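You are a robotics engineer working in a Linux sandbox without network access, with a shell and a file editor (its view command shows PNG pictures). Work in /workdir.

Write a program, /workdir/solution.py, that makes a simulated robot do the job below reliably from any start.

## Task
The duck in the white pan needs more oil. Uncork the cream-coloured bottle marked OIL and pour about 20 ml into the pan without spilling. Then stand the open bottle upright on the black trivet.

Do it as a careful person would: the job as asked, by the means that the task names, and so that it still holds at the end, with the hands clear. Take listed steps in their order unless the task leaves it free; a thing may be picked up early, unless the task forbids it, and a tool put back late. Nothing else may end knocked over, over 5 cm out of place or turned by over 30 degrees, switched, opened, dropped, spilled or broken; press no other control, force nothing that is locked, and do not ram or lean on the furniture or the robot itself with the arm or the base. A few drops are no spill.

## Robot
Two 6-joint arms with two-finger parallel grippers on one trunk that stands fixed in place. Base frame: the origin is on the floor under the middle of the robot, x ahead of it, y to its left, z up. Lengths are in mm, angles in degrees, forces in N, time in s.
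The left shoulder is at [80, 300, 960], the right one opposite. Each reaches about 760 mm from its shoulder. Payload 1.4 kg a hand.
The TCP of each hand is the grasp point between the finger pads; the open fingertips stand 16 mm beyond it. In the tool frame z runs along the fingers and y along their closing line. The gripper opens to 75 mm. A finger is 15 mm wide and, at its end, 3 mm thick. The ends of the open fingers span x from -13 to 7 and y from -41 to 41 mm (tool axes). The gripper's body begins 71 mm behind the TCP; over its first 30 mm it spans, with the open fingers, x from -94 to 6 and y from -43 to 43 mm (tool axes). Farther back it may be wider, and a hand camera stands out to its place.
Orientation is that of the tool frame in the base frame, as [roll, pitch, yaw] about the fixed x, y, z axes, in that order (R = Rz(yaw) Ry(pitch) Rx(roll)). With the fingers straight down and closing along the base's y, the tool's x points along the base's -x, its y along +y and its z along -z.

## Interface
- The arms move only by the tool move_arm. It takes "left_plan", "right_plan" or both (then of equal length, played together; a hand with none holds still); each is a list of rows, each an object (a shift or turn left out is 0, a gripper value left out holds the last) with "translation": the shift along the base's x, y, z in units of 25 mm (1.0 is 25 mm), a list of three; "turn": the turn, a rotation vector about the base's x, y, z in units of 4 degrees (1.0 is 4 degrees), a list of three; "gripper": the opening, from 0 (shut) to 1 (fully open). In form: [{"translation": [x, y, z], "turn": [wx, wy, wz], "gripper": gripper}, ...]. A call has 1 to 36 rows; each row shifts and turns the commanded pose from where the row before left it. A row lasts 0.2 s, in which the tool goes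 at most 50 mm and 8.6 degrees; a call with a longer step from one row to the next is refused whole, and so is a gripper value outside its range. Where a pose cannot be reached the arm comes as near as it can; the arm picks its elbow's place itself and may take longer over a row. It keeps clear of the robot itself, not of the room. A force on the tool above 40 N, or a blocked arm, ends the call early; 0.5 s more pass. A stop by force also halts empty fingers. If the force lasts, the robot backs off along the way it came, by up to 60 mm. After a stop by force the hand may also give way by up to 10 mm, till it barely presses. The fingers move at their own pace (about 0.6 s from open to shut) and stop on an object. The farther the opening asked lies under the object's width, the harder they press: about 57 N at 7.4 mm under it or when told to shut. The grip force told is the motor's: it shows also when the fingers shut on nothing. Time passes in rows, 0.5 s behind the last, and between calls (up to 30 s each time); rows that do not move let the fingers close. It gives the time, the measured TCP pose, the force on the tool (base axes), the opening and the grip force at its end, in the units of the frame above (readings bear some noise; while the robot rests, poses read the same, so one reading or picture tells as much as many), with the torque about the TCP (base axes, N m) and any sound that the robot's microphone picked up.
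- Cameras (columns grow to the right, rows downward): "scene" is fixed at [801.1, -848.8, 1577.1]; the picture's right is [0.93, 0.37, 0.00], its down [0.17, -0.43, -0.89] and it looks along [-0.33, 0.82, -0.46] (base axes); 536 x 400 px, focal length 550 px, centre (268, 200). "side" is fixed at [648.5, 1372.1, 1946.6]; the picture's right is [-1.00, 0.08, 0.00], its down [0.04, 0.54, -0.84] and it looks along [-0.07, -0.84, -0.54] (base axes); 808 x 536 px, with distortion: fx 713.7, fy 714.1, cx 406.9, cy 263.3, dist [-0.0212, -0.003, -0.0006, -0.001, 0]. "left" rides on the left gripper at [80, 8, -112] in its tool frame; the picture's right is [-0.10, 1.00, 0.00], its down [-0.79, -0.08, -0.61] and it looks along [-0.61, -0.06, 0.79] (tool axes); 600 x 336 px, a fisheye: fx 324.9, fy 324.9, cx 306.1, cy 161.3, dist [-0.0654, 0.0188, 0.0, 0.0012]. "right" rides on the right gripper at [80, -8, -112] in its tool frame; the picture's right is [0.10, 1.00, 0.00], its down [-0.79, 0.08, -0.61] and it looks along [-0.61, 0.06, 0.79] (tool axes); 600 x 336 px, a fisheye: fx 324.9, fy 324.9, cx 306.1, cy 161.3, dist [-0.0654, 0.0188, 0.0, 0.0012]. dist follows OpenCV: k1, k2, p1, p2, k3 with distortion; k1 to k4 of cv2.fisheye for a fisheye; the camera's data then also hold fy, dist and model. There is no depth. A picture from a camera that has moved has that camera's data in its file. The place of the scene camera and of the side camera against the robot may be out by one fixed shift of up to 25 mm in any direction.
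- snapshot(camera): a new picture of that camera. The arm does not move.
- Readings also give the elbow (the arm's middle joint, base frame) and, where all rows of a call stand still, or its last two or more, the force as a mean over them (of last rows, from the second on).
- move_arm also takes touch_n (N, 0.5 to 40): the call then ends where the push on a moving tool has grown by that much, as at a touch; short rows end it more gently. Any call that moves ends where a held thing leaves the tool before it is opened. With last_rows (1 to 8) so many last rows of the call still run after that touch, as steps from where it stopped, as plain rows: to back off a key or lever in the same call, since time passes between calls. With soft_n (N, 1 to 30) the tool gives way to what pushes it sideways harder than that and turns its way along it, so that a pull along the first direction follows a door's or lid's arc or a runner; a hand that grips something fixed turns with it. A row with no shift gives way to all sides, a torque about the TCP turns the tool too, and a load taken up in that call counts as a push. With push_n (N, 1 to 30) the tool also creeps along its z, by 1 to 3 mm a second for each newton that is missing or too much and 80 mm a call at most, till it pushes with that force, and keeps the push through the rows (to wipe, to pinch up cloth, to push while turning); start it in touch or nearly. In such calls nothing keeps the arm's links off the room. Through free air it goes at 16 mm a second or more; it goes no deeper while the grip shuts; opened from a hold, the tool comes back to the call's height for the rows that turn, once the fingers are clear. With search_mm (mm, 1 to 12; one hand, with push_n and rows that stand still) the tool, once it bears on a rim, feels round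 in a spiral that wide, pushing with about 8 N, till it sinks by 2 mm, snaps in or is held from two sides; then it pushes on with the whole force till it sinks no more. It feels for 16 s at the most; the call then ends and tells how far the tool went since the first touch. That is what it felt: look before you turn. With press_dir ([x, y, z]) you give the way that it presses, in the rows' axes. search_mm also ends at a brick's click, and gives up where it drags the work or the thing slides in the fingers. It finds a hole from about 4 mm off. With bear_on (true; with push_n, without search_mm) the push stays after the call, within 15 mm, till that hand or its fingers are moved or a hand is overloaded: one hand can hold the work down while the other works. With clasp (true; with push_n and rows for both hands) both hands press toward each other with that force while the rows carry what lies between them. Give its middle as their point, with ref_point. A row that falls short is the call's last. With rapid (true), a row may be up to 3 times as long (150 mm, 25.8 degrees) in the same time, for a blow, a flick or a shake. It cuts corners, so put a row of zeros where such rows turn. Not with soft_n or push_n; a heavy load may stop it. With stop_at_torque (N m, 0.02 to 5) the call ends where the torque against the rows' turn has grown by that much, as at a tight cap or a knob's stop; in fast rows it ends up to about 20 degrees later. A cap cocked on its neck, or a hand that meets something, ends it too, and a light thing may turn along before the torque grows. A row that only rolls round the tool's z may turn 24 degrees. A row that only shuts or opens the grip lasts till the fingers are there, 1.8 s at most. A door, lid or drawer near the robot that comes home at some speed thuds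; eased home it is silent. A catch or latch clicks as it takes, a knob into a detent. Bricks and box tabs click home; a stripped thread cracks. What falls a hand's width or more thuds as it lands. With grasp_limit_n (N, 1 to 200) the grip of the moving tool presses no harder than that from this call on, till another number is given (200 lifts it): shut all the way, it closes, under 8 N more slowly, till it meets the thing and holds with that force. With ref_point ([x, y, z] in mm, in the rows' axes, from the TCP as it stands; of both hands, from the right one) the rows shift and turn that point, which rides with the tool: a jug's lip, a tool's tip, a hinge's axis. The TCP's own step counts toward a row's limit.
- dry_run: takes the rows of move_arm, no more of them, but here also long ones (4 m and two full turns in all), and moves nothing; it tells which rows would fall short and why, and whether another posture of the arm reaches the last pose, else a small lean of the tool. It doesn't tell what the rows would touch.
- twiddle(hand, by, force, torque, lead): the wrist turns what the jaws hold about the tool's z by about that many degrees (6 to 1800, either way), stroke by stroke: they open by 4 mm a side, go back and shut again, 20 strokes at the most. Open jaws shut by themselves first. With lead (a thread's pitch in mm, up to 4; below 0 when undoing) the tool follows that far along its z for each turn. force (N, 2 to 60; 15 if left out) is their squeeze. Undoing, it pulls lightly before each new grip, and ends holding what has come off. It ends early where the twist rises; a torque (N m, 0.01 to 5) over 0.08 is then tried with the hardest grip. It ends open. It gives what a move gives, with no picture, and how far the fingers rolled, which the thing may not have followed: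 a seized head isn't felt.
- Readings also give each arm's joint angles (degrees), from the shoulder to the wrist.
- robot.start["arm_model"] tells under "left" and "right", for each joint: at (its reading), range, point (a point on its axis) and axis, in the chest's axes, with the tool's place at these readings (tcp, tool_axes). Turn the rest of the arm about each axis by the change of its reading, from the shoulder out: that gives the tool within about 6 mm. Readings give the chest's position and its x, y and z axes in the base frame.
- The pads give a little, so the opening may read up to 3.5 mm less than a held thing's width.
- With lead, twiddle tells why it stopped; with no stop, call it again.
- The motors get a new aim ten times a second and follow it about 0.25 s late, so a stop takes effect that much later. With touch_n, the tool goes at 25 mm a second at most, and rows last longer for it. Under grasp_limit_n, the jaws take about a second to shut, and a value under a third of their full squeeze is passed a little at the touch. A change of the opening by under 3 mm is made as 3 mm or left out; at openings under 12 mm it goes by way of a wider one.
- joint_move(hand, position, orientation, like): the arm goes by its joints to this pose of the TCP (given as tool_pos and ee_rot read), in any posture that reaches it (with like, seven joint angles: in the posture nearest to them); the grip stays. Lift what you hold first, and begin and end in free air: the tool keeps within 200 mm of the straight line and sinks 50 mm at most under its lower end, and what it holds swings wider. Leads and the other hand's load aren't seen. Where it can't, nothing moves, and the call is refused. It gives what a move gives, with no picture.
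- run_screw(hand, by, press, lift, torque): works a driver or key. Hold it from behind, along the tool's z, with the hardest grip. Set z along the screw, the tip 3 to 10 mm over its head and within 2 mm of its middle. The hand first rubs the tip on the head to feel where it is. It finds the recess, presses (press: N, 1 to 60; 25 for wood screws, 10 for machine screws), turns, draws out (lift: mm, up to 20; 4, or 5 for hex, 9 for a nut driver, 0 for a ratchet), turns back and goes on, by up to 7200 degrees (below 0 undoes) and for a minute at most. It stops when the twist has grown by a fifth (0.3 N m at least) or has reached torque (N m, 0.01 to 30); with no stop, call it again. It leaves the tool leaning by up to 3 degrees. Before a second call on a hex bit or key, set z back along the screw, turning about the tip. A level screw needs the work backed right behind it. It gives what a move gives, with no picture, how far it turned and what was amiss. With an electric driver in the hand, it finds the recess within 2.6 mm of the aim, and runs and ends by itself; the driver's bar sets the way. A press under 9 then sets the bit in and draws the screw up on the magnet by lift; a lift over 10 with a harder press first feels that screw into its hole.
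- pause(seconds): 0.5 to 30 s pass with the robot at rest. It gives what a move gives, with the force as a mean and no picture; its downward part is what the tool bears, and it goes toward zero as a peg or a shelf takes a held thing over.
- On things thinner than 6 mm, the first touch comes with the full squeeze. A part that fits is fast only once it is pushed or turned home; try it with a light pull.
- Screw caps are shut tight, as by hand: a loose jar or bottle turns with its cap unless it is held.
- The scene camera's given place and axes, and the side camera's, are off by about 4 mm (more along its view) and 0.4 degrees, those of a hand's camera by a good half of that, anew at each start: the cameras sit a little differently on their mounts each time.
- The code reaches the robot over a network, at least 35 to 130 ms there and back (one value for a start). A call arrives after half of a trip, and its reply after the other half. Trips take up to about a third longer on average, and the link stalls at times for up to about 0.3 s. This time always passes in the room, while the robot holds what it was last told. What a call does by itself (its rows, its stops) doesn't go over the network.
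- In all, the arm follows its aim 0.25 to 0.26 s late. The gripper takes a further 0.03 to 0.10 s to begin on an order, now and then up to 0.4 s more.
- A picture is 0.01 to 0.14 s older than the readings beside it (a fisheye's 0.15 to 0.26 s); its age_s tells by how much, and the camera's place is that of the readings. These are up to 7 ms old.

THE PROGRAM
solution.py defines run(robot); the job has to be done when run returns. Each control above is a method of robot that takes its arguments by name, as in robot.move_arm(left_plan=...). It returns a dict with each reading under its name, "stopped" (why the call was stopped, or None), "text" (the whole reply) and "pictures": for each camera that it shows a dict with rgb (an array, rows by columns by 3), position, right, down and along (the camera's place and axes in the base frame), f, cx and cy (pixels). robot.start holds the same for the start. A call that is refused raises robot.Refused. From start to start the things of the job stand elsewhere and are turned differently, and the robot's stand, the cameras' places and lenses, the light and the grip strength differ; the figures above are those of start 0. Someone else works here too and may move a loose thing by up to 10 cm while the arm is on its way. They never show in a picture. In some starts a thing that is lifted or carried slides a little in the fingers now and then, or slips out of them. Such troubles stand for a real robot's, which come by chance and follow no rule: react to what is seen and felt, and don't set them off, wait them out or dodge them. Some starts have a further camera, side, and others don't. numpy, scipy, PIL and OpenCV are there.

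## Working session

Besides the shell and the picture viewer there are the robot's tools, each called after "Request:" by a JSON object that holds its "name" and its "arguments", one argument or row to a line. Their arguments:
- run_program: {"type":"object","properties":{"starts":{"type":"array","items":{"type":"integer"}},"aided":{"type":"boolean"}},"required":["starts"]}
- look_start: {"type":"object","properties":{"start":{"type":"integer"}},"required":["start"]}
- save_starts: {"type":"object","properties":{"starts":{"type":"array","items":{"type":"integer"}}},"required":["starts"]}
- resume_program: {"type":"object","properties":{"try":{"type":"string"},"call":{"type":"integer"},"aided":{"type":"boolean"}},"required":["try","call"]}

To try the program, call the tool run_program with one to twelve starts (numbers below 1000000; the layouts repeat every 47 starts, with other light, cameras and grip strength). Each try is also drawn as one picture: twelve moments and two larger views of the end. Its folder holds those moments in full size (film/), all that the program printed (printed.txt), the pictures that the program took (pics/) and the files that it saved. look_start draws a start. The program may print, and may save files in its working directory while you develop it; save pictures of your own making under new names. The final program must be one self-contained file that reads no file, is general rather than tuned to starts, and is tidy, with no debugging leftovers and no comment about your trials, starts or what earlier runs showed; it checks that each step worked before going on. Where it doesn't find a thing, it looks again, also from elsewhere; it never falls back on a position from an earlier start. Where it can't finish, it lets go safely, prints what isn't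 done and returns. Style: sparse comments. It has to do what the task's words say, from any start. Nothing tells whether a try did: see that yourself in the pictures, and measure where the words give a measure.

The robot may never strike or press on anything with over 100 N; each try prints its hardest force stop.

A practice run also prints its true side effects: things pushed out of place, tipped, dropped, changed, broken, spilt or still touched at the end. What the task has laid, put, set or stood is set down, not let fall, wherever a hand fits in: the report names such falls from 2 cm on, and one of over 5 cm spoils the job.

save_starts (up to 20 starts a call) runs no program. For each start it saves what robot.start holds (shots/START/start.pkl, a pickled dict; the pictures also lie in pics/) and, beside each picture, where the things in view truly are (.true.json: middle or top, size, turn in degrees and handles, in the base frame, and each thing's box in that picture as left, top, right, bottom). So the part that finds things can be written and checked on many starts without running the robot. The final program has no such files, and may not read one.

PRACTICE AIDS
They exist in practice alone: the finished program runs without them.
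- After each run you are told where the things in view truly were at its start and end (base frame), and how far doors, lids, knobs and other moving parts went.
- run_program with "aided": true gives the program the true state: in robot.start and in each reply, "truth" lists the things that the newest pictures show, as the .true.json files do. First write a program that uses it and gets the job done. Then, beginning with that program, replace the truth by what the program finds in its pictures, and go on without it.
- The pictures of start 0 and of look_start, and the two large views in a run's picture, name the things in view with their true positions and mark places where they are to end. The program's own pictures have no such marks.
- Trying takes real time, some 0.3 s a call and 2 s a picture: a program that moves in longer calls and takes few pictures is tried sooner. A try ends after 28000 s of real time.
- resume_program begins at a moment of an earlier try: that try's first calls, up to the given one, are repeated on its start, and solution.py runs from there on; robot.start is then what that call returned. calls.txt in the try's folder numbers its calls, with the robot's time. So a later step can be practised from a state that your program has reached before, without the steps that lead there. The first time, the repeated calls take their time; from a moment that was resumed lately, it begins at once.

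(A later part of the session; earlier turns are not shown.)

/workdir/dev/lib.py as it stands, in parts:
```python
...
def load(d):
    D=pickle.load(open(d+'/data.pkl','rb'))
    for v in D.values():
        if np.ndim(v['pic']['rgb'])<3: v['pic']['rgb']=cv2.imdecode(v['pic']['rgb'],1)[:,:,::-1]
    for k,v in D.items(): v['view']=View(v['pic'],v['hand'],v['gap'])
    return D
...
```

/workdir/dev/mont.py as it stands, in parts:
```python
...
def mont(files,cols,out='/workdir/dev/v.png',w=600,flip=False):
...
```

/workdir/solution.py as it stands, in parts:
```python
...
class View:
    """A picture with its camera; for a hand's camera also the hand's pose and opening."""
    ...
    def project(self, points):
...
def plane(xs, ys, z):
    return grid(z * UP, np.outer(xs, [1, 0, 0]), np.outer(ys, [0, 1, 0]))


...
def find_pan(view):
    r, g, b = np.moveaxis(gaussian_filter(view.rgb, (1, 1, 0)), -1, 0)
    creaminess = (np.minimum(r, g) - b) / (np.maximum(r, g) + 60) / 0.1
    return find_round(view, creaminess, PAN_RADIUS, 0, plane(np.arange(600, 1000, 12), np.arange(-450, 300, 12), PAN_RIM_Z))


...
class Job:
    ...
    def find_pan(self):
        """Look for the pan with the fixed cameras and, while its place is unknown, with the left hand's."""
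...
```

Request:
{"name": "run_program", "arguments": {
  "starts": [1000,1001,1002,1003,1004,1005,1006,1007,1008,1009,1010,1011]
}}

```text
start 1000: the program ran to its end; ended at 203 s after 264 calls; force stops 0; side effects: none; picture: runs/058_start1000/film.png
truly, at the start (base frame, mm): oil bottle middle [420.0, -153.0, 976.0], turned 134.0 degrees; shallow casserole pan middle [770.0, -160.0, 934.0], turned -90.0 degrees; trivet top [429.0, 84.0, 918.0], turned -65.0 degrees; trivet middle [429.0, 84.0, 909.0], turned -65.0 degrees; cork stopper middle [420.0, -153.0, 1055.0], turned 134.0 degrees; steel mixing bowl middle [715.0, 350.0, 950.0], turned -90.0 degrees; top drawer unit drawer middle [640.0, 300.0, 777.0], slid to 0.0 (shut 0.0, open 635.0); right zone key middle [624.0, -300.0, 905.0], slid to -0.0 (shut 0.0, open 2.0)
truly, at the end (base frame, mm): oil bottle middle [432.0, 73.0, 994.0], turned 136.0 degrees; shallow casserole pan middle [770.0, -160.0, 934.0], turned -90.0 degrees; trivet top [429.0, 84.0, 918.0], turned -65.0 degrees; trivet middle [429.0, 84.0, 909.0], turned -65.0 degrees; cork stopper middle [497.0, 286.0, 913.0], turned -84.0 degrees; hob power key middle [624.0, -40.0, 905.0], slid to -0.0 (shut 0.0, open 2.0); minus key middle [624.0, -85.0, 905.0], slid to -0.0 (shut 0.0, open 2.0); plus key middle [624.0, -125.0, 905.0], slid to -0.0 (shut 0.0, open 2.0); duck piece middle [668.0, -96.0, 924.0], turned -90.0 degrees; left zone key middle [624.0, -190.0, 905.0], slid to -0.0 (shut 0.0, open 2.0); duck piece middle [698.0, -57.0, 924.0], turned -91.0 degrees; duck piece middle [691.0, -94.0, 920.0], turned -90.0 degrees; duck piece middle [706.0, -84.0, 920.0], turned -90.0 degrees; duck piece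 middle [685.0, -157.0, 919.0], turned -90.0 degrees; duck piece middle [665.0, -186.0, 921.0], turned -90.0 degrees; middle zone key middle [624.0, -245.0, 905.0], slid to -0.0 (shut 0.0, open 2.0)
truly, parts that move: top drawer unit drawer slides from 0 (shut) to 635 (open) mm: 0 at the start, 0 to 0 on the way, 0 at the end; right zone key slides from 0 (shut) to 2 (open) mm: -0 at the start, -0 to -0 on the way, -0 at the end; middle zone key slides from 0 (shut) to 2 (open) mm: -0 at the start, -0 to -0 on the way, -0 at the end; left zone key slides from 0 (shut) to 2 (open) mm: -0 at the start, -0 to -0 on the way, -0 at the end; plus key slides from 0 (shut) to 2 (open) mm: -0 at the start, -0 to -0 on the way, -0 at the end; minus key slides from 0 (shut) to 2 (open) mm: -0 at the start, -0 to -0 on the way, -0 at the end; hob power key slides from 0 (shut) to 2 (open) mm: -0 at the start, -0 to -0 on the way, -0 at the end

start 1001: the program ran to its end; ended at 188 s after 269 calls; force stops 0; side effects: none; picture: runs/058_start1001/film.png
truly, at the start (base frame, mm): oil bottle middle [543.0, -238.0, 976.0], turned -144.0 degrees; shallow casserole pan middle [770.0, -160.0, 934.0], turned -90.0 degrees; trivet top [429.0, 104.0, 918.0], turned 174.0 degrees; trivet middle [429.0, 104.0, 909.0], turned 174.0 degrees; cork stopper middle [543.0, -238.0, 1055.0], turned -144.0 degrees; steel mixing bowl middle [715.0, 350.0, 950.0], turned -90.0 degrees; top drawer unit drawer middle [640.0, 300.0, 777.0], slid to 0.0 (shut 0.0, open 635.0); right zone key middle [624.0, -300.0, 905.0], slid to -0.0 (shut 0.0, open 2.0)
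truly, at the end (base frame, mm): oil bottle middle [447.0, 121.0, 994.0], turned -131.0 degrees; shallow casserole pan middle [770.0, -160.0, 934.0], turned -90.0 degrees; trivet top [429.0, 104.0, 918.0], turned 174.0 degrees; trivet middle [429.0, 104.0, 909.0], turned 174.0 degrees; cork stopper middle [445.0, 318.0, 913.0], turned 5.0 degrees; hob power key middle [624.0, -40.0, 905.0], slid to -0.0 (shut 0.0, open 2.0); minus key middle [624.0, -85.0, 905.0], slid to -0.0 (shut 0.0, open 2.0); plus key middle [624.0, -125.0, 905.0], slid to -0.0 (shut 0.0, open 2.0); duck piece middle [668.0, -96.0, 924.0], turned -90.0 degrees; duck piece middle [698.0, -57.0, 924.0], turned -91.0 degrees; duck piece middle [691.0, -94.0, 920.0], turned -90.0 degrees; left zone key middle [624.0, -190.0, 905.0], slid to -0.0 (shut 0.0, open 2.0); duck piece middle [706.0, -84.0, 920.0], turned -90.0 degrees; duck piece middle [685.0, -157.0, 919.0], turned -90.0 degrees; duck piece middle [729.0, -48.0, 925.0], turned -90.0 degrees; duck piece middle [665.0, -186.0, 921.0], turned -90.0 degrees
truly, parts that move: top drawer unit drawer slides from 0 (shut) to 635 (open) mm: 0 at the start, 0 to 0 on the way, 0 at the end; right zone key slides from 0 (shut) to 2 (open) mm: -0 at the start, -0 to -0 on the way, -0 at the end; middle zone key slides from 0 (shut) to 2 (open) mm: -0 at the start, -0 to -0 on the way, -0 at the end; left zone key slides from 0 (shut) to 2 (open) mm: -0 at the start, -0 to -0 on the way, -0 at the end; plus key slides from 0 (shut) to 2 (open) mm: -0 at the start, -0 to -0 on the way, -0 at the end; minus key slides from 0 (shut) to 2 (open) mm: -0 at the start, -0 to -0 on the way, -0 at the end; hob power key slides from 0 (shut) to 2 (open) mm: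 -0 at the start, -0 to -0 on the way, -0 at the end

start 1002: the program ran to its end; ended at 218 s after 350 calls; force stops 0; side effects: none; picture: runs/058_start1002/film.png
truly, at the start (base frame, mm): oil bottle middle [439.0, -269.0, 976.0], turned 136.0 degrees; shallow casserole pan middle [820.0, -210.0, 934.0], turned -90.0 degrees; trivet top [453.0, -52.0, 918.0], turned -6.0 degrees; cork stopper middle [439.0, -269.0, 1055.0], turned 136.0 degrees; trivet middle [453.0, -52.0, 909.0], turned -6.0 degrees; right zone key middle [674.0, -350.0, 905.0], slid to -0.0 (shut 0.0, open 2.0); middle zone key middle [674.0, -295.0, 905.0], slid to -0.0 (shut 0.0, open 2.0); top drawer unit drawer middle [690.0, 250.0, 777.0], slid to 0.0 (shut 0.0, open 635.0); left zone key middle [674.0, -240.0, 905.0], slid to -0.0 (shut 0.0, open 2.0); top pan drawer unit pan drawer middle [689.0, -450.0, 776.0], slid to 0.0 (shut 0.0, open 635.0); plus key middle [674.0, -175.0, 905.0], slid to -0.0 (shut 0.0, open 2.0); duck piece middle [715.0, -236.0, 921.0], turned -90.0 degrees; duck piece middle [730.0, -290.0, 921.0], turned -90.0 degrees; minus key middle [674.0, -135.0, 905.0], slid to -0.0 (shut 0.0, open 2.0)
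truly, at the end (base frame, mm): oil bottle middle [452.0, -69.0, 994.0], turned -147.0 degrees; shallow casserole pan middle [820.0, -210.0, 934.0], turned -90.0 degrees; trivet top [453.0, -52.0, 918.0], turned -6.0 degrees; trivet middle [453.0, -52.0, 909.0], turned -6.0 degrees; cork stopper middle [461.0, 142.0, 913.0], turned -19.0 degrees; minus key middle [674.0, -135.0, 905.0], slid to -0.0 (shut 0.0, open 2.0); hob power key middle [674.0, -90.0, 905.0], slid to -0.0 (shut 0.0, open 2.0); plus key middle [674.0, -175.0, 905.0], slid to -0.0 (shut 0.0, open 2.0); left zone key middle [674.0, -240.0, 905.0], slid to -0.0 (shut 0.0, open 2.0); duck piece middle [731.0, -145.0, 925.0], turned -167.0 degrees; middle zone key middle [674.0, -295.0, 905.0], slid to -0.0 (shut 0.0, open 2.0); duck piece middle [717.0, -244.0, 923.0], turned -22.0 degrees; duck piece middle [732.0, -212.0, 922.0], turned 7.0 degrees; duck piece middle [736.0, -184.0, 924.0], turned 42.0 degrees; duck piece middle [748.0, -107.0, 924.0], turned -91.0 degrees; right zone key middle [674.0, -350.0, 905.0], slid to -0.0 (shut 0.0, open 2.0)
truly, parts that move: right zone key slides from 0 (shut) to 2 (open) mm: -0 at the start, -0 to -0 on the way, -0 at the end; middle zone key slides from 0 (shut) to 2 (open) mm: -0 at the start, -0 to -0 on the way, -0 at the end; top drawer unit drawer slides from 0 (shut) to 635 (open) mm: 0 at the start, 0 to 0 on the way, 0 at the end; left zone key slides from 0 (shut) to 2 (open) mm: -0 at the start, -0 to -0 on the way, -0 at the end; top pan drawer unit pan drawer slides from 0 (shut) to 635 (open) mm: 0 at the start, 0 to 0 on the way, 0 at the end; plus key slides from 0 (shut) to 2 (open) mm: -0 at the start, -0 to -0 on the way, -0 at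 the end; minus key slides from 0 (shut) to 2 (open) mm: -0 at the start, -0 to -0 on the way, -0 at the end; hob power key slides from 0 (shut) to 2 (open) mm: -0 at the start, -0 to -0 on the way, -0 at the end

start 1003: the program ran to its end; ended at 183 s after 320 calls; force stops 0; side effects: none; picture: runs/058_start1003/film.png
truly, at the start (base frame, mm): oil bottle middle [502.0, -92.0, 976.0], turned 103.0 degrees; shallow casserole pan middle [770.0, -60.0, 934.0], turned -90.0 degrees; trivet top [438.0, 88.0, 918.0], turned -78.0 degrees; trivet middle [438.0, 88.0, 909.0], turned -78.0 degrees; hob power key middle [624.0, 60.0, 905.0], slid to -0.0 (shut 0.0, open 2.0); top drawer unit drawer middle [640.0, 400.0, 777.0], slid to 0.0 (shut 0.0, open 635.0); slotted turner middle [758.0, 267.0, 916.0], turned -2.0 degrees; cork stopper middle [502.0, -92.0, 1055.0], turned 103.0 degrees; steel mixing bowl middle [715.0, 450.0, 950.0], turned -90.0 degrees; minus key middle [624.0, 15.0, 905.0], slid to -0.0 (shut 0.0, open 2.0)
truly, at the end (base frame, mm): oil bottle middle [437.0, 67.0, 994.0], turned 137.0 degrees; shallow casserole pan middle [770.0, -60.0, 934.0], turned -90.0 degrees; trivet top [438.0, 88.0, 918.0], turned -78.0 degrees; trivet middle [438.0, 88.0, 909.0], turned -78.0 degrees; cork stopper middle [454.0, 282.0, 913.0], turned -94.0 degrees; minus key middle [624.0, 15.0, 905.0], slid to -0.0 (shut 0.0, open 2.0); plus key middle [624.0, -25.0, 905.0], slid to -0.0 (shut 0.0, open 2.0); hob power key middle [624.0, 60.0, 905.0], slid to -0.0 (shut 0.0, open 2.0); left zone key middle [624.0, -90.0, 905.0], slid to -0.0 (shut 0.0, open 2.0); middle zone key middle [624.0, -145.0, 905.0], slid to -0.0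 (shut 0.0, open 2.0); duck piece middle [677.0, 1.0, 924.0], turned -97.0 degrees; duck piece middle [671.0, -94.0, 922.0], turned -5.0 degrees; duck piece middle [683.0, -54.0, 920.0], turned 110.0 degrees; duck piece middle [698.0, 11.0, 920.0], turned -92.0 degrees; duck piece middle [698.0, 43.0, 924.0], turned -91.0 degrees; right zone key middle [624.0, -200.0, 905.0], slid to -0.0 (shut 0.0, open 2.0)
truly, parts that move: hob power key slides from 0 (shut) to 2 (open) mm: -0 at the start, -0 to -0 on the way, -0 at the end; top drawer unit drawer slides from 0 (shut) to 635 (open) mm: 0 at the start, 0 to 0 on the way, 0 at the end; minus key slides from 0 (shut) to 2 (open) mm: -0 at the start, -0 to -0 on the way, -0 at the end; middle zone key slides from 0 (shut) to 2 (open) mm: -0 at the start, -0 to -0 on the way, -0 at the end; right zone key slides from 0 (shut) to 2 (open) mm: -0 at the start, -0 to -0 on the way, -0 at the end; left zone key slides from 0 (shut) to 2 (open) mm: -0 at the start, -0 to -0 on the way, -0 at the end; plus key slides from 0 (shut) to 2 (open) mm: -0 at the start, -0 to -0 on the way, -0 at the end

start 1004: the program ran to its end; ended at 195 s after 315 calls; force stops 0; side effects: none; picture: runs/058_start1004/film.png
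truly, at the start (base frame, mm): oil bottle middle [417.0, -194.0, 976.0], turned -1.0 degrees; shallow casserole pan middle [770.0, -160.0, 934.0], turned -90.0 degrees; trivet top [423.0, 123.0, 918.0], turned -148.0 degrees; trivet middle [423.0, 123.0, 909.0], turned -148.0 degrees; cork stopper middle [417.0, -194.0, 1055.0], turned -1.0 degrees; steel mixing bowl middle [715.0, 350.0, 950.0], turned -90.0 degrees; top drawer unit drawer middle [640.0, 300.0, 777.0], slid to 0.0 (shut 0.0, open 635.0); right zone key middle [624.0, -300.0, 905.0], slid to -0.0 (shut 0.0, open 2.0)
truly, at the end (base frame, mm): oil bottle middle [414.0, 129.0, 994.0], turned 51.0 degrees; shallow casserole pan middle [770.0, -160.0, 934.0], turned -90.0 degrees; trivet top [423.0, 123.0, 918.0], turned -148.0 degrees; trivet middle [423.0, 123.0, 909.0], turned -148.0 degrees; cork stopper middle [435.0, 324.0, 913.0], turned -176.0 degrees; hob power key middle [624.0, -40.0, 905.0], slid to -0.0 (shut 0.0, open 2.0); minus key middle [624.0, -85.0, 905.0], slid to -0.0 (shut 0.0, open 2.0); plus key middle [624.0, -125.0, 905.0], slid to -0.0 (shut 0.0, open 2.0); duck piece middle [668.0, -96.0, 924.0], turned -90.0 degrees; duck piece middle [698.0, -57.0, 924.0], turned -91.0 degrees; duck piece middle [691.0, -94.0, 920.0], turned -90.0 degrees; left zone key middle [624.0, -190.0, 905.0], slid to -0.0 (shut 0.0, open 2.0); duck piece middle [706.0, -84.0, 920.0], turned -90.0 degrees; slotted turner middle [758.0, 167.0, 916.0], turned -2.0 degrees; duck piece middle [729.0, -48.0, 925.0], turned -90.0 degrees; duck piece middle [685.0, -157.0, 919.0], turned -90.0 degrees
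truly, parts that move: top drawer unit drawer slides from 0 (shut) to 635 (open) mm: 0 at the start, 0 to 0 on the way, 0 at the end; right zone key slides from 0 (shut) to 2 (open) mm: -0 at the start, -0 to -0 on the way, -0 at the end; middle zone key slides from 0 (shut) to 2 (open) mm: -0 at the start, -0 to -0 on the way, -0 at the end; left zone key slides from 0 (shut) to 2 (open) mm: -0 at the start, -0 to -0 on the way, -0 at the end; plus key slides from 0 (shut) to 2 (open) mm: -0 at the start, -0 to -0 on the way, -0 at the end; minus key slides from 0 (shut) to 2 (open) mm: -0 at the start, -0 to -0 on the way, -0 at the end; hob power key slides from 0 (shut) to 2 (open) mm: -0 at the start, -0 to -0 on the way, -0 at the end

start 1005: the program ran to its end; ended at 205 s after 296 calls; force stops 0; side effects: none; picture: runs/058_start1005/film.png
truly, at the start (base frame, mm): oil bottle middle [389.0, -152.0, 976.0], turned -60.0 degrees; shallow casserole pan middle [770.0, -60.0, 934.0], turned -90.0 degrees; trivet top [436.0, 58.0, 918.0], turned -11.0 degrees; trivet middle [436.0, 58.0, 909.0], turned -11.0 degrees; cork stopper middle [389.0, -152.0, 1055.0], turned -60.0 degrees; hob power key middle [624.0, 60.0, 905.0], slid to -0.0 (shut 0.0, open 2.0); top drawer unit drawer middle [640.0, 400.0, 777.0], slid to 0.0 (shut 0.0, open 635.0); slotted turner middle [758.0, 267.0, 916.0], turned -2.0 degrees; steel mixing bowl middle [715.0, 450.0, 950.0], turned -90.0 degrees; minus key middle [624.0, 15.0, 905.0], slid to -0.0 (shut 0.0, open 2.0)
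truly, at the end (base frame, mm): oil bottle middle [438.0, 67.0, 994.0], turned -46.0 degrees; shallow casserole pan middle [770.0, -60.0, 934.0], turned -90.0 degrees; trivet top [436.0, 58.0, 918.0], turned -11.0 degrees; trivet middle [436.0, 58.0, 909.0], turned -11.0 degrees; cork stopper middle [454.0, 265.0, 913.0], turned 85.0 degrees; minus key middle [624.0, 15.0, 905.0], slid to -0.0 (shut 0.0, open 2.0); plus key middle [624.0, -25.0, 905.0], slid to -0.0 (shut 0.0, open 2.0); hob power key middle [624.0, 60.0, 905.0], slid to -0.0 (shut 0.0, open 2.0); left zone key middle [624.0, -90.0, 905.0], slid to -0.0 (shut 0.0, open 2.0); duck piece middle [668.0, 4.0, 924.0], turned -90.0 degrees; middle zone key middle [624.0, -145.0, 905.0], slid to -0.0 (shut 0.0, open 2.0); duck piece middle [665.0, -86.0, 921.0], turned -90.0 degrees; duck piece middle [685.0, -57.0, 919.0], turned -90.0 degrees; duck piece middle [691.0, 6.0, 920.0], turned -90.0 degrees; duck piece middle [698.0, 43.0, 924.0], turned -91.0 degrees; right zone key middle [624.0, -200.0, 905.0], slid to -0.0 (shut 0.0, open 2.0)
truly, parts that move: hob power key slides from 0 (shut) to 2 (open) mm: -0 at the start, -0 to -0 on the way, -0 at the end; top drawer unit drawer slides from 0 (shut) to 635 (open) mm: 0 at the start, 0 to 0 on the way, 0 at the end; minus key slides from 0 (shut) to 2 (open) mm: -0 at the start, -0 to -0 on the way, -0 at the end; right zone key slides from 0 (shut) to 2 (open) mm: -0 at the start, -0 to -0 on the way, -0 at the end; middle zone key slides from 0 (shut) to 2 (open) mm: -0 at the start, -0 to -0 on the way, -0 at the end; left zone key slides from 0 (shut) to 2 (open) mm: -0 at the start, -0 to -0 on the way, -0 at the end; plus key slides from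 0 (shut) to 2 (open) mm: -0 at the start, -0 to -0 on the way, -0 at the end

start 1006: the program ran to its end; ended at 163 s after 246 calls; force stops 0; side effects: none; picture: runs/058_start1006/film.png
truly, at the start (base frame, mm): oil bottle middle [534.0, -78.0, 976.0], turned 120.0 degrees; shallow casserole pan middle [770.0, -10.0, 934.0], turned -90.0 degrees; trivet top [422.0, 168.0, 918.0], turned 48.0 degrees; trivet middle [422.0, 168.0, 909.0], turned 48.0 degrees; hob power key middle [624.0, 110.0, 905.0], slid to -0.0 (shut 0.0, open 2.0); minus key middle [624.0, 65.0, 905.0], slid to -0.0 (shut 0.0, open 2.0); slotted turner middle [758.0, 317.0, 916.0], turned -2.0 degrees; cork stopper middle [534.0, -78.0, 1055.0], turned 120.0 degrees; top drawer unit drawer middle [640.0, 450.0, 777.0], slid to 0.0 (shut 0.0, open 635.0)
truly, at the end (base frame, mm): oil bottle middle [433.0, 175.0, 994.0], turned 142.0 degrees; shallow casserole pan middle [770.0, -10.0, 934.0], turned -90.0 degrees; trivet top [422.0, 168.0, 918.0], turned 48.0 degrees; trivet middle [422.0, 168.0, 909.0], turned 48.0 degrees; cork stopper middle [454.0, 384.0, 913.0], turned -77.0 degrees; hob power key middle [624.0, 110.0, 905.0], slid to -0.0 (shut 0.0, open 2.0); minus key middle [624.0, 65.0, 905.0], slid to -0.0 (shut 0.0, open 2.0); plus key middle [624.0, 25.0, 905.0], slid to -0.0 (shut 0.0, open 2.0); duck piece middle [667.0, 54.0, 924.0], turned -92.0 degrees; left zone key middle [624.0, -40.0, 905.0], slid to -0.0 (shut 0.0, open 2.0); duck piece middle [698.0, 93.0, 924.0], turned -90.0 degrees; duck piece middle [695.0, 55.0, 920.0], turned -87.0 degrees; duck piece middle [685.0, -7.0, 919.0], turned -90.0 degrees; middle zone key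 middle [624.0, -95.0, 905.0], slid to -0.0 (shut 0.0, open 2.0); duck piece middle [707.0, 66.0, 920.0], turned -85.0 degrees; duck piece middle [729.0, 102.0, 925.0], turned -90.0 degrees
truly, parts that move: hob power key slides from 0 (shut) to 2 (open) mm: -0 at the start, -0 to -0 on the way, -0 at the end; minus key slides from 0 (shut) to 2 (open) mm: -0 at the start, -0 to -0 on the way, -0 at the end; top drawer unit drawer slides from 0 (shut) to 635 (open) mm: 0 at the start, 0 to 0 on the way, 0 at the end; middle zone key slides from 0 (shut) to 2 (open) mm: -0 at the start, -0 to -0 on the way, -0 at the end; left zone key slides from 0 (shut) to 2 (open) mm: -0 at the start, -0 to -0 on the way, -0 at the end; right zone key slides from 0 (shut) to 2 (open) mm: -0 at the start, -0 to -0 on the way, -0 at the end; plus key slides from 0 (shut) to 2 (open) mm: -0 at the start, -0 to -0 on the way, -0 at the end; top pan drawer unit pan drawer slides from 0 (shut) to 635 (open) mm: 0 at the start, 0 to 0 on the way, 0 at the end

start 1007: the program ran to its end; ended at 188 s after 256 calls; force stops 0; side effects: none; picture: runs/058_start1007/film.png
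truly, at the start (base frame, mm): oil bottle middle [399.0, -190.0, 976.0], turned -111.0 degrees; shallow casserole pan middle [770.0, -160.0, 934.0], turned -90.0 degrees; trivet top [448.0, 140.0, 918.0], turned -170.0 degrees; trivet middle [448.0, 140.0, 909.0], turned -170.0 degrees; cork stopper middle [399.0, -190.0, 1055.0], turned -111.0 degrees; top drawer unit drawer middle [640.0, 300.0, 777.0], slid to 0.0 (shut 0.0, open 635.0); steel mixing bowl middle [715.0, 350.0, 950.0], turned -90.0 degrees; right zone key middle [624.0, -300.0, 905.0], slid to -0.0 (shut 0.0, open 2.0)
truly, at the end (base frame, mm): oil bottle middle [463.0, 136.0, 994.0], turned -43.0 degrees; shallow casserole pan middle [770.0, -160.0, 934.0], turned -90.0 degrees; trivet top [448.0, 140.0, 918.0], turned -170.0 degrees; trivet middle [448.0, 140.0, 909.0], turned -170.0 degrees; cork stopper middle [450.0, 341.0, 913.0], turned 87.0 degrees; hob power key middle [624.0, -40.0, 905.0], slid to -0.0 (shut 0.0, open 2.0); minus key middle [624.0, -85.0, 905.0], slid to -0.0 (shut 0.0, open 2.0); plus key middle [624.0, -125.0, 905.0], slid to -0.0 (shut 0.0, open 2.0); duck piece middle [668.0, -96.0, 924.0], turned -90.0 degrees; duck piece middle [698.0, -57.0, 924.0], turned -91.0 degrees; slotted turner middle [758.0, 167.0, 916.0], turned -2.0 degrees; duck piece middle [691.0, -94.0, 920.0], turned -90.0 degrees; duck piece middle [706.0, -84.0, 920.0], turned -90.0 degrees; duck piece middle [729.0, -48.0, 925.0], turned -90.0 degrees; left zone key middle [624.0, -190.0, 905.0], slid to -0.0 (shut 0.0, open 2.0); duck piece middle [685.0, -157.0, 919.0], turned -90.0 degrees
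truly, parts that move: top drawer unit drawer slides from 0 (shut) to 635 (open) mm: 0 at the start, 0 to 0 on the way, 0 at the end; right zone key slides from 0 (shut) to 2 (open) mm: -0 at the start, -0 to -0 on the way, -0 at the end; middle zone key slides from 0 (shut) to 2 (open) mm: -0 at the start, -0 to -0 on the way, -0 at the end; left zone key slides from 0 (shut) to 2 (open) mm: -0 at the start, -0 to -0 on the way, -0 at the end; plus key slides from 0 (shut) to 2 (open) mm: -0 at the start, -0 to -0 on the way, -0 at the end; minus key slides from 0 (shut) to 2 (open) mm: -0 at the start, -0 to -0 on the way, -0 at the end; hob power key slides from 0 (shut) to 2 (open) mm: -0 at the start, -0 to -0 on the way, -0 at the end

start 1008: the program ran to its end; ended at 164 s after 267 calls; force stops 0; side effects: none; picture: runs/058_start1008/film.png
truly, at the start (base frame, mm): oil bottle middle [454.0, -85.0, 976.0], turned 40.0 degrees; shallow casserole pan middle [770.0, -110.0, 934.0], turned -90.0 degrees; trivet top [462.0, 125.0, 918.0], turned 5.0 degrees; trivet middle [462.0, 125.0, 909.0], turned 5.0 degrees; cork stopper middle [454.0, -85.0, 1055.0], turned 40.0 degrees; top drawer unit drawer middle [640.0, 350.0, 777.0], slid to 0.0 (shut 0.0, open 635.0); steel mixing bowl middle [715.0, 400.0, 950.0], turned -90.0 degrees; slotted turner middle [758.0, 217.0, 916.0], turned -2.0 degrees
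truly, at the end (base frame, mm): oil bottle middle [462.0, 130.0, 994.0], turned 46.0 degrees; shallow casserole pan middle [770.0, -110.0, 934.0], turned -90.0 degrees; trivet top [462.0, 125.0, 918.0], turned 5.0 degrees; trivet middle [462.0, 125.0, 909.0], turned 5.0 degrees; cork stopper middle [480.0, 330.0, 913.0], turned -176.0 degrees; hob power key middle [624.0, 10.0, 905.0], slid to -0.0 (shut 0.0, open 2.0); minus key middle [624.0, -35.0, 905.0], slid to -0.0 (shut 0.0, open 2.0); plus key middle [624.0, -75.0, 905.0], slid to -0.0 (shut 0.0, open 2.0); duck piece middle [668.0, -46.0, 924.0], turned -90.0 degrees; duck piece middle [698.0, -7.0, 924.0], turned -91.0 degrees; duck piece middle [691.0, -44.0, 920.0], turned -90.0 degrees; left zone key middle [624.0, -140.0, 905.0], slid to -0.0 (shut 0.0, open 2.0); duck piece middle [706.0, -34.0, 920.0], turned -90.0 degrees; duck piece middle [685.0, -107.0, 919.0], turned -90.0 degrees; duck piece middle [665.0, -136.0, 921.0], turned -90.0 degrees; duck piece middle [729.0, 2.0, 925.0], turned -90.0 degrees
truly, parts that move: top drawer unit drawer slides from 0 (shut) to 635 (open) mm: 0 at the start, 0 to 0 on the way, 0 at the end; left zone key slides from 0 (shut) to 2 (open) mm: -0 at the start, -0 to -0 on the way, -0 at the end; middle zone key slides from 0 (shut) to 2 (open) mm: -0 at the start, -0 to -0 on the way, -0 at the end; plus key slides from 0 (shut) to 2 (open) mm: -0 at the start, -0 to -0 on the way, -0 at the end; right zone key slides from 0 (shut) to 2 (open) mm: -0 at the start, -0 to -0 on the way, -0 at the end; minus key slides from 0 (shut) to 2 (open) mm: -0 at the start, -0 to -0 on the way, -0 at the end; hob power key slides from 0 (shut) to 2 (open) mm: -0 at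 the start, -0 to -0 on the way, -0 at the end

start 1009: the program ran to its end; ended at 207 s after 340 calls; force stops 0; side effects: none; picture: runs/058_start1009/film.png
truly, at the start (base frame, mm): oil bottle middle [476.0, -212.0, 976.0], turned -6.0 degrees; shallow casserole pan middle [770.0, -110.0, 934.0], turned -90.0 degrees; trivet top [463.0, 90.0, 918.0], turned 164.0 degrees; trivet middle [463.0, 90.0, 909.0], turned 164.0 degrees; cork stopper middle [476.0, -212.0, 1055.0], turned -6.0 degrees; top drawer unit drawer middle [640.0, 350.0, 777.0], slid to 0.0 (shut 0.0, open 635.0); steel mixing bowl middle [715.0, 400.0, 950.0], turned -90.0 degrees; slotted turner middle [758.0, 217.0, 916.0], turned -2.0 degrees
truly, at the end (base frame, mm): oil bottle middle [460.0, 106.0, 994.0], turned 46.0 degrees; shallow casserole pan middle [770.0, -110.0, 934.0], turned -90.0 degrees; trivet top [463.0, 90.0, 918.0], turned 164.0 degrees; trivet middle [463.0, 90.0, 909.0], turned 164.0 degrees; cork stopper middle [451.0, 299.0, 913.0], turned -177.0 degrees; hob power key middle [624.0, 10.0, 905.0], slid to -0.0 (shut 0.0, open 2.0); minus key middle [624.0, -35.0, 905.0], slid to -0.0 (shut 0.0, open 2.0); plus key middle [624.0, -75.0, 905.0], slid to -0.0 (shut 0.0, open 2.0); duck piece middle [668.0, -46.0, 924.0], turned -90.0 degrees; left zone key middle [624.0, -140.0, 905.0], slid to -0.0 (shut 0.0, open 2.0); duck piece middle [698.0, -7.0, 924.0], turned -90.0 degrees; duck piece middle [691.0, -44.0, 920.0], turned -90.0 degrees; duck piece middle [685.0, -107.0, 919.0], turned -90.0 degrees; duck piece middle [665.0, -136.0, 921.0], turned -90.0 degrees; duck piece middle [706.0, -34.0, 920.0], turned -90.0 degrees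; duck piece middle [729.0, 2.0, 925.0], turned -90.0 degrees
truly, parts that move: top drawer unit drawer slides from 0 (shut) to 635 (open) mm: 0 at the start, 0 to 0 on the way, 0 at the end; right zone key slides from 0 (shut) to 2 (open) mm: -0 at the start, -0 to -0 on the way, -0 at the end; middle zone key slides from 0 (shut) to 2 (open) mm: -0 at the start, -0 to -0 on the way, -0 at the end; left zone key slides from 0 (shut) to 2 (open) mm: -0 at the start, -0 to -0 on the way, -0 at the end; plus key slides from 0 (shut) to 2 (open) mm: -0 at the start, -0 to -0 on the way, -0 at the end; minus key slides from 0 (shut) to 2 (open) mm: -0 at the start, -0 to -0 on the way, -0 at the end; hob power key slides from 0 (shut) to 2 (open) mm: -0 at the start, -0 to -0 on the way, -0 at the end

start 1010: the program ran to its end; ended at 170 s after 258 calls; force stops 0; side effects: none; picture: runs/058_start1010/film.png
truly, at the start (base frame, mm): oil bottle middle [395.0, -173.0, 976.0], turned -65.0 degrees; shallow casserole pan middle [770.0, -110.0, 934.0], turned -90.0 degrees; trivet top [422.0, 42.0, 918.0], turned 20.0 degrees; trivet middle [422.0, 42.0, 909.0], turned 20.0 degrees; cork stopper middle [395.0, -173.0, 1055.0], turned -65.0 degrees; top drawer unit drawer middle [640.0, 350.0, 777.0], slid to 0.0 (shut 0.0, open 635.0); steel mixing bowl middle [715.0, 400.0, 950.0], turned -90.0 degrees; slotted turner middle [758.0, 217.0, 916.0], turned -2.0 degrees; hob power key middle [624.0, 10.0, 905.0], slid to -0.0 (shut 0.0, open 2.0)
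truly, at the end (base frame, mm): oil bottle middle [421.0, 42.0, 994.0], turned -47.0 degrees; shallow casserole pan middle [770.0, -110.0, 934.0], turned -90.0 degrees; trivet top [422.0, 42.0, 918.0], turned 20.0 degrees; trivet middle [422.0, 42.0, 909.0], turned 20.0 degrees; cork stopper middle [442.0, 246.0, 913.0], turned 79.0 degrees; minus key middle [624.0, -35.0, 905.0], slid to -0.0 (shut 0.0, open 2.0); hob power key middle [624.0, 10.0, 905.0], slid to -0.0 (shut 0.0, open 2.0); plus key middle [624.0, -75.0, 905.0], slid to -0.0 (shut 0.0, open 2.0); left zone key middle [624.0, -140.0, 905.0], slid to -0.0 (shut 0.0, open 2.0); duck piece middle [668.0, -46.0, 924.0], turned -90.0 degrees; duck piece middle [666.0, -134.0, 924.0], turned -108.0 degrees; middle zone key middle [624.0, -195.0, 905.0], slid to -0.0 (shut 0.0, open 2.0); duck piece middle [693.0, -43.0, 921.0], turned -89.0 degrees; duck piece middle [698.0, -7.0, 924.0], turned -90.0 degrees; duck piece middle [692.0, -106.0, 919.0], turned -84.0 degrees; duck piece middle [706.0, -34.0, 920.0], turned -90.0 degrees
truly, parts that move: top drawer unit drawer slides from 0 (shut) to 635 (open) mm: 0 at the start, 0 to 0 on the way, 0 at the end; hob power key slides from 0 (shut) to 2 (open) mm: -0 at the start, -0 to -0 on the way, -0 at the end; right zone key slides from 0 (shut) to 2 (open) mm: -0 at the start, -0 to -0 on the way, -0 at the end; middle zone key slides from 0 (shut) to 2 (open) mm: -0 at the start, -0 to -0 on the way, -0 at the end; left zone key slides from 0 (shut) to 2 (open) mm: -0 at the start, -0 to -0 on the way, -0 at the end; plus key slides from 0 (shut) to 2 (open) mm: -0 at the start, -0 to -0 on the way, -0 at the end; minus key slides from 0 (shut) to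 2 (open) mm: -0 at the start, -0 to -0 on the way, -0 at the end

start 1011: the program ran to its end; ended at 207 s after 319 calls; force stops 0; side effects: none; picture: runs/058_start1011/film.png
truly, at the start (base frame, mm): oil bottle middle [545.0, -41.0, 976.0], turned -32.0 degrees; shallow casserole pan middle [770.0, -160.0, 934.0], turned -90.0 degrees; trivet top [470.0, 125.0, 918.0], turned -85.0 degrees; trivet middle [470.0, 125.0, 909.0], turned -85.0 degrees; cork stopper middle [545.0, -41.0, 1055.0], turned -32.0 degrees; steel mixing bowl middle [715.0, 350.0, 950.0], turned -90.0 degrees; top drawer unit drawer middle [640.0, 300.0, 777.0], slid to 0.0 (shut 0.0, open 635.0); right zone key middle [624.0, -300.0, 905.0], slid to -0.0 (shut 0.0, open 2.0); slotted turner middle [758.0, 167.0, 916.0], turned -2.0 degrees
truly, at the end (base frame, mm): oil bottle middle [477.0, 146.0, 994.0], turned -45.0 degrees; shallow casserole pan middle [770.0, -160.0, 934.0], turned -90.0 degrees; trivet top [470.0, 125.0, 918.0], turned -85.0 degrees; trivet middle [470.0, 125.0, 909.0], turned -85.0 degrees; cork stopper middle [513.0, 344.0, 911.0], turned 105.0 degrees; hob power key middle [624.0, -40.0, 905.0], slid to -0.0 (shut 0.0, open 2.0); minus key middle [624.0, -85.0, 905.0], slid to -0.0 (shut 0.0, open 2.0); plus key middle [624.0, -125.0, 905.0], slid to -0.0 (shut 0.0, open 2.0); duck piece middle [668.0, -96.0, 924.0], turned -90.0 degrees; duck piece middle [698.0, -57.0, 924.0], turned -90.0 degrees; slotted turner middle [758.0, 167.0, 916.0], turned -2.0 degrees; duck piece middle [691.0, -94.0, 920.0], turned -90.0 degrees; duck piece middle [706.0, -84.0, 920.0], turned -90.0 degrees; duck piece middle [729.0, -48.0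, 925.0], turned -90.0 degrees; left zone key middle [624.0, -190.0, 905.0], slid to -0.0 (shut 0.0, open 2.0); duck piece middle [685.0, -157.0, 919.0], turned -90.0 degrees
truly, parts that move: top drawer unit drawer slides from 0 (shut) to 635 (open) mm: 0 at the start, 0 to 0 on the way, 0 at the end; right zone key slides from 0 (shut) to 2 (open) mm: -0 at the start, -0 to -0 on the way, -0 at the end; plus key slides from 0 (shut) to 2 (open) mm: -0 at the start, -0 to -0 on the way, -0 at the end; minus key slides from 0 (shut) to 2 (open) mm: -0 at the start, -0 to -0 on the way, -0 at the end; hob power key slides from 0 (shut) to 2 (open) mm: -0 at the start, -0 to -0 on the way, -0 at the end; left zone key slides from 0 (shut) to 2 (open) mm: -0 at the start, -0 to -0 on the way, -0 at the end; middle zone key slides from 0 (shut) to 2 (open) mm: -0 at the start, -0 to -0 on the way, -0 at the end
```

View /workdir/runs/058_start1002/film.png

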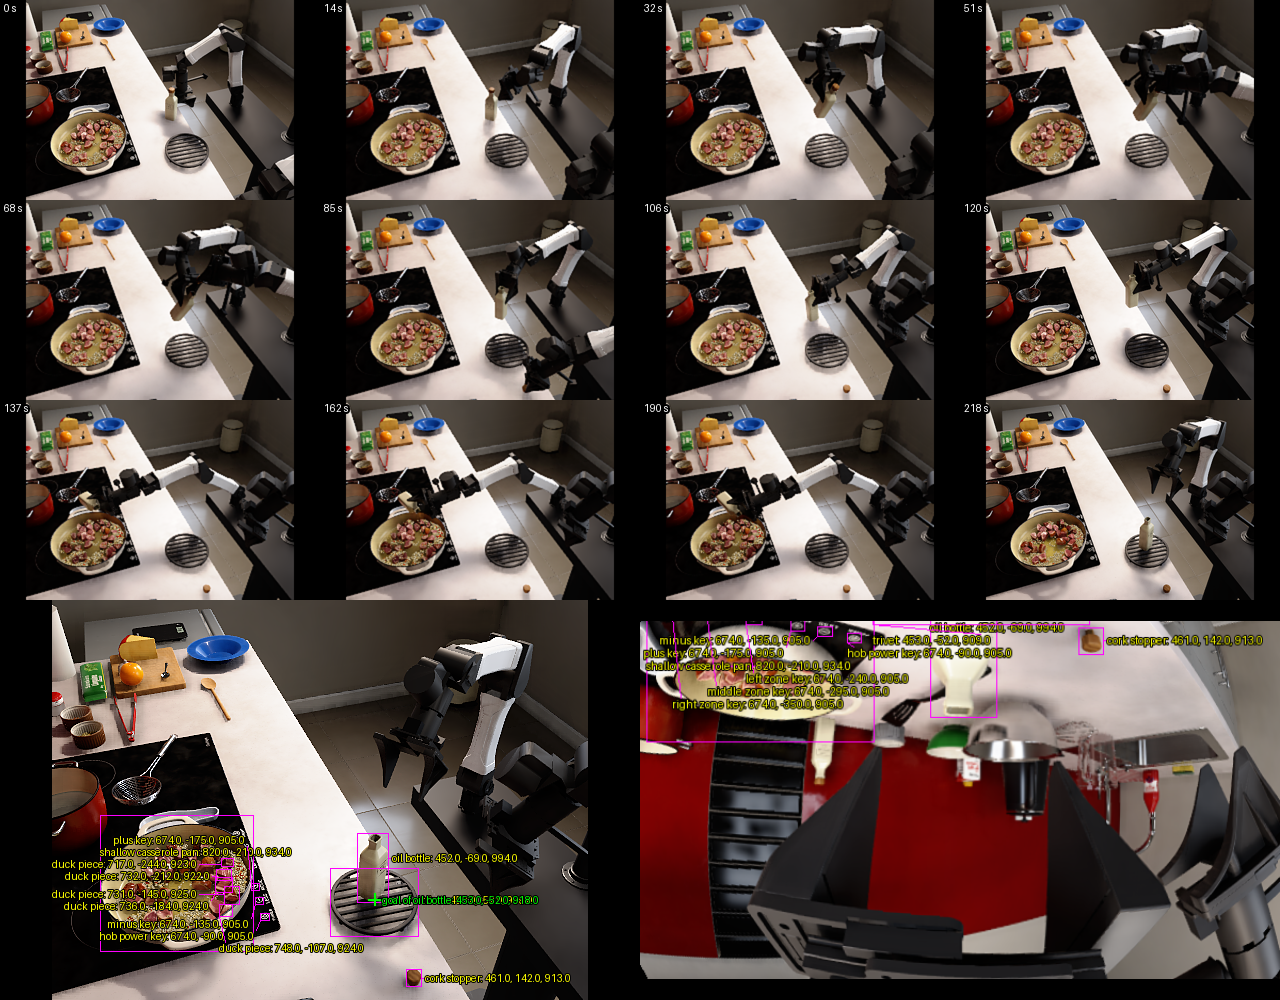

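```bash
cd /workdir && cat dev/t42.py dev/t43.py; ls runs/058_start1002/pics | wc -l; ls runs/058_start1002/pics | tail -30; ls runs/058_start1002/film; cat runs/058_*/printed.txt
```

```text
from lib import *
def topdown(d,which,half=160,k=1.15,z=918):
    D=pickle.load(open(d+'/data.pkl','rb'))
    v=[v for v in D.values() if v['camera']=='scene'][0]
    P=[c[2][1] for u in D.values() if u['camera']=='scene' for c in u['calls'] if c[0]=='find_pan'][0]
    view=View(v['pic'])
    out=[]
    for w in which:
        f=sorted(glob.glob(d+'/film/*.png'))[w]; im=cv2.imread(f); off=(im.shape[1]-view.rgb.shape[1])//2
        if im.shape[0]!=view.rgb.shape[0]: print('size',im.shape,view.rgb.shape)
        s=np.arange(half,-half,-1/k); pts=plane(s,s,z)+P*[1,1,0]
        px=view.project(pts)+[off,0]
        o=cv2.remap(im,px.astype(np.float32),None,cv2.INTER_CUBIC)
        out.append(o)
    return out
if __name__=='__main__':
    ims=[]
    for d in sorted(sum([glob.glob('/workdir/runs/'+g) for g in sys.argv[1:]],[])):
        a,b=topdown(d,(0,-1))
        cv2.putText(b,os.path.basename(d),(3,18),0,0.6,(0,255,0),2); ims+= [a,b]
    mont(ims,6,w=320)
from lib import *
import re
allp={}
for d in sorted(glob.glob('/workdir/runs/'+(sys.argv[1] if len(sys.argv)>1 else '0[345]*')+'')):
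    if not os.path.exists(d+'/log.txt'): continue
    L=open(d+'/log.txt').read()
    if 'flicker' not in L or 'def _find_pan(' in open(d+'/solution.py').read(): continue
    pan=re.findall(r'see find_pan.*true \[(.*?)\]',L)
    if not pan: continue
    pan=np.array(eval(pan[0]))*[1,1,0]
    D=pickle.load(open(d+'/data.pkl','rb'))
    tt=[v['t'] for v in D.values() if 'first' in v]
    end=re.findall(r'([\d.]+) < dose',L)
    print(os.path.basename(d),'watch',min(tt),max(tt),'dose end',end)
    n=0; last=None
    for k,v in D.items():
        T=[t for t in v['truth'] or [] if 'duck' in t['name'] and 'centre' in t]
        P=[np.r_[np.array(t['centre'])-pan,t['yaw'],t['tilt']] for t in T]
        if v['t']<min(tt)+3:
            for p,t in zip(P,T): allp[tuple(np.round(p[:2]/6))]=(p,t.get('size'))
        moved=[tuple(int(x) for x in p) for p in P if abs(p[3]+90)>3 or p[4]>7]
        if moved and moved!=last and n<2: print('     %.1f'%v['t'],k,len(P),moved[:6]); n+=1
        if moved: last=moved
P=[]
for p,s in allp.values():
    if all(np.linalg.norm(p[:2]-q[0][:2])>6 for q in P): P.append((p,s))
for p,s in sorted(P,key=lambda x:x[0][0]): print(p,s)
pickle.dump(P,open('ducks.pkl','wb'))
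442
345_right.json
345_right.png
346_right.json
346_right.png
347_right.json
347_right.png
349_right.json
349_right.png
350_right.json
350_right.png
351_right.json
351_right.png
352_right.json
352_right.png
353_right.json
353_right.png
356_right.json
356_right.png
357_left.json
357_left.png
360_right.json
360_right.png
363_left.json
363_left.png
371_left.json
371_left.png
378_left.json
378_left.png
379_right.json
379_right.png
00_0s.png
01_14s.png
02_32s.png
03_51s.png
04_68s.png
05_85s.png
06_106s.png
07_120s.png
08_137s.png
09_162s.png
10_190s.png
11_218s.png
```

```bash
cd /workdir && md5sum solution.py && cat > dev/t71.py <<'EOF'
from lib import *
def scene_view(d):
    f=sorted(glob.glob(d+'/pics/*_scene.json'))[0]
    j=json.load(open(f)); j['rgb']=cv2.imread(f[:-4]+'png')[:,:,::-1]
    return View(j)
def topdown(d,which,half=190,k=1.0,z=918):
    view=scene_view(d); P=find_pan(view)[1]; out=[]
    for w in which:
        im=cv2.imread(sorted(glob.glob(d+'/film/*.png'))[w]); off=(im.shape[1]-view.rgb.shape[1])//2
        s=np.arange(half,-half,-1/k); px=view.project(plane(s,s,z)+P*[1,1,0])+[off,0]
        out.append(cv2.remap(im,px.astype(np.float32),None,cv2.INTER_CUBIC))
    return out
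if __name__=='__main__':
    ims=[]
    for d in sorted(sum([glob.glob('/workdir/runs/'+g) for g in sys.argv[1:]],[])):
        a,b=topdown(d,(0,-1)); cv2.putText(b,os.path.basename(d),(3,18),0,0.6,(0,255,0),2); ims+=[a,b]
    mont(ims,6,w=320)
EOF
cd dev && cat ../runs/058_start1002/pics/$(ls ../runs/058_start1002/pics | grep scene.json | head -1) | head -c 600; echo; python t71.py '058*'
```

```text
bddac9605c5b70e7e57e086ccdda36a1  solution.py
{"position": [808.7, 603.8, 1769.5], "right": [-0.945, 0.3269, 0.0], "down": [0.2055, 0.594, -0.7778], "along": [-0.2543, -0.7351, -0.6285], "f": 545.9, "cx": 268.0, "cy": 200.0, "age_s": 0.046}
```

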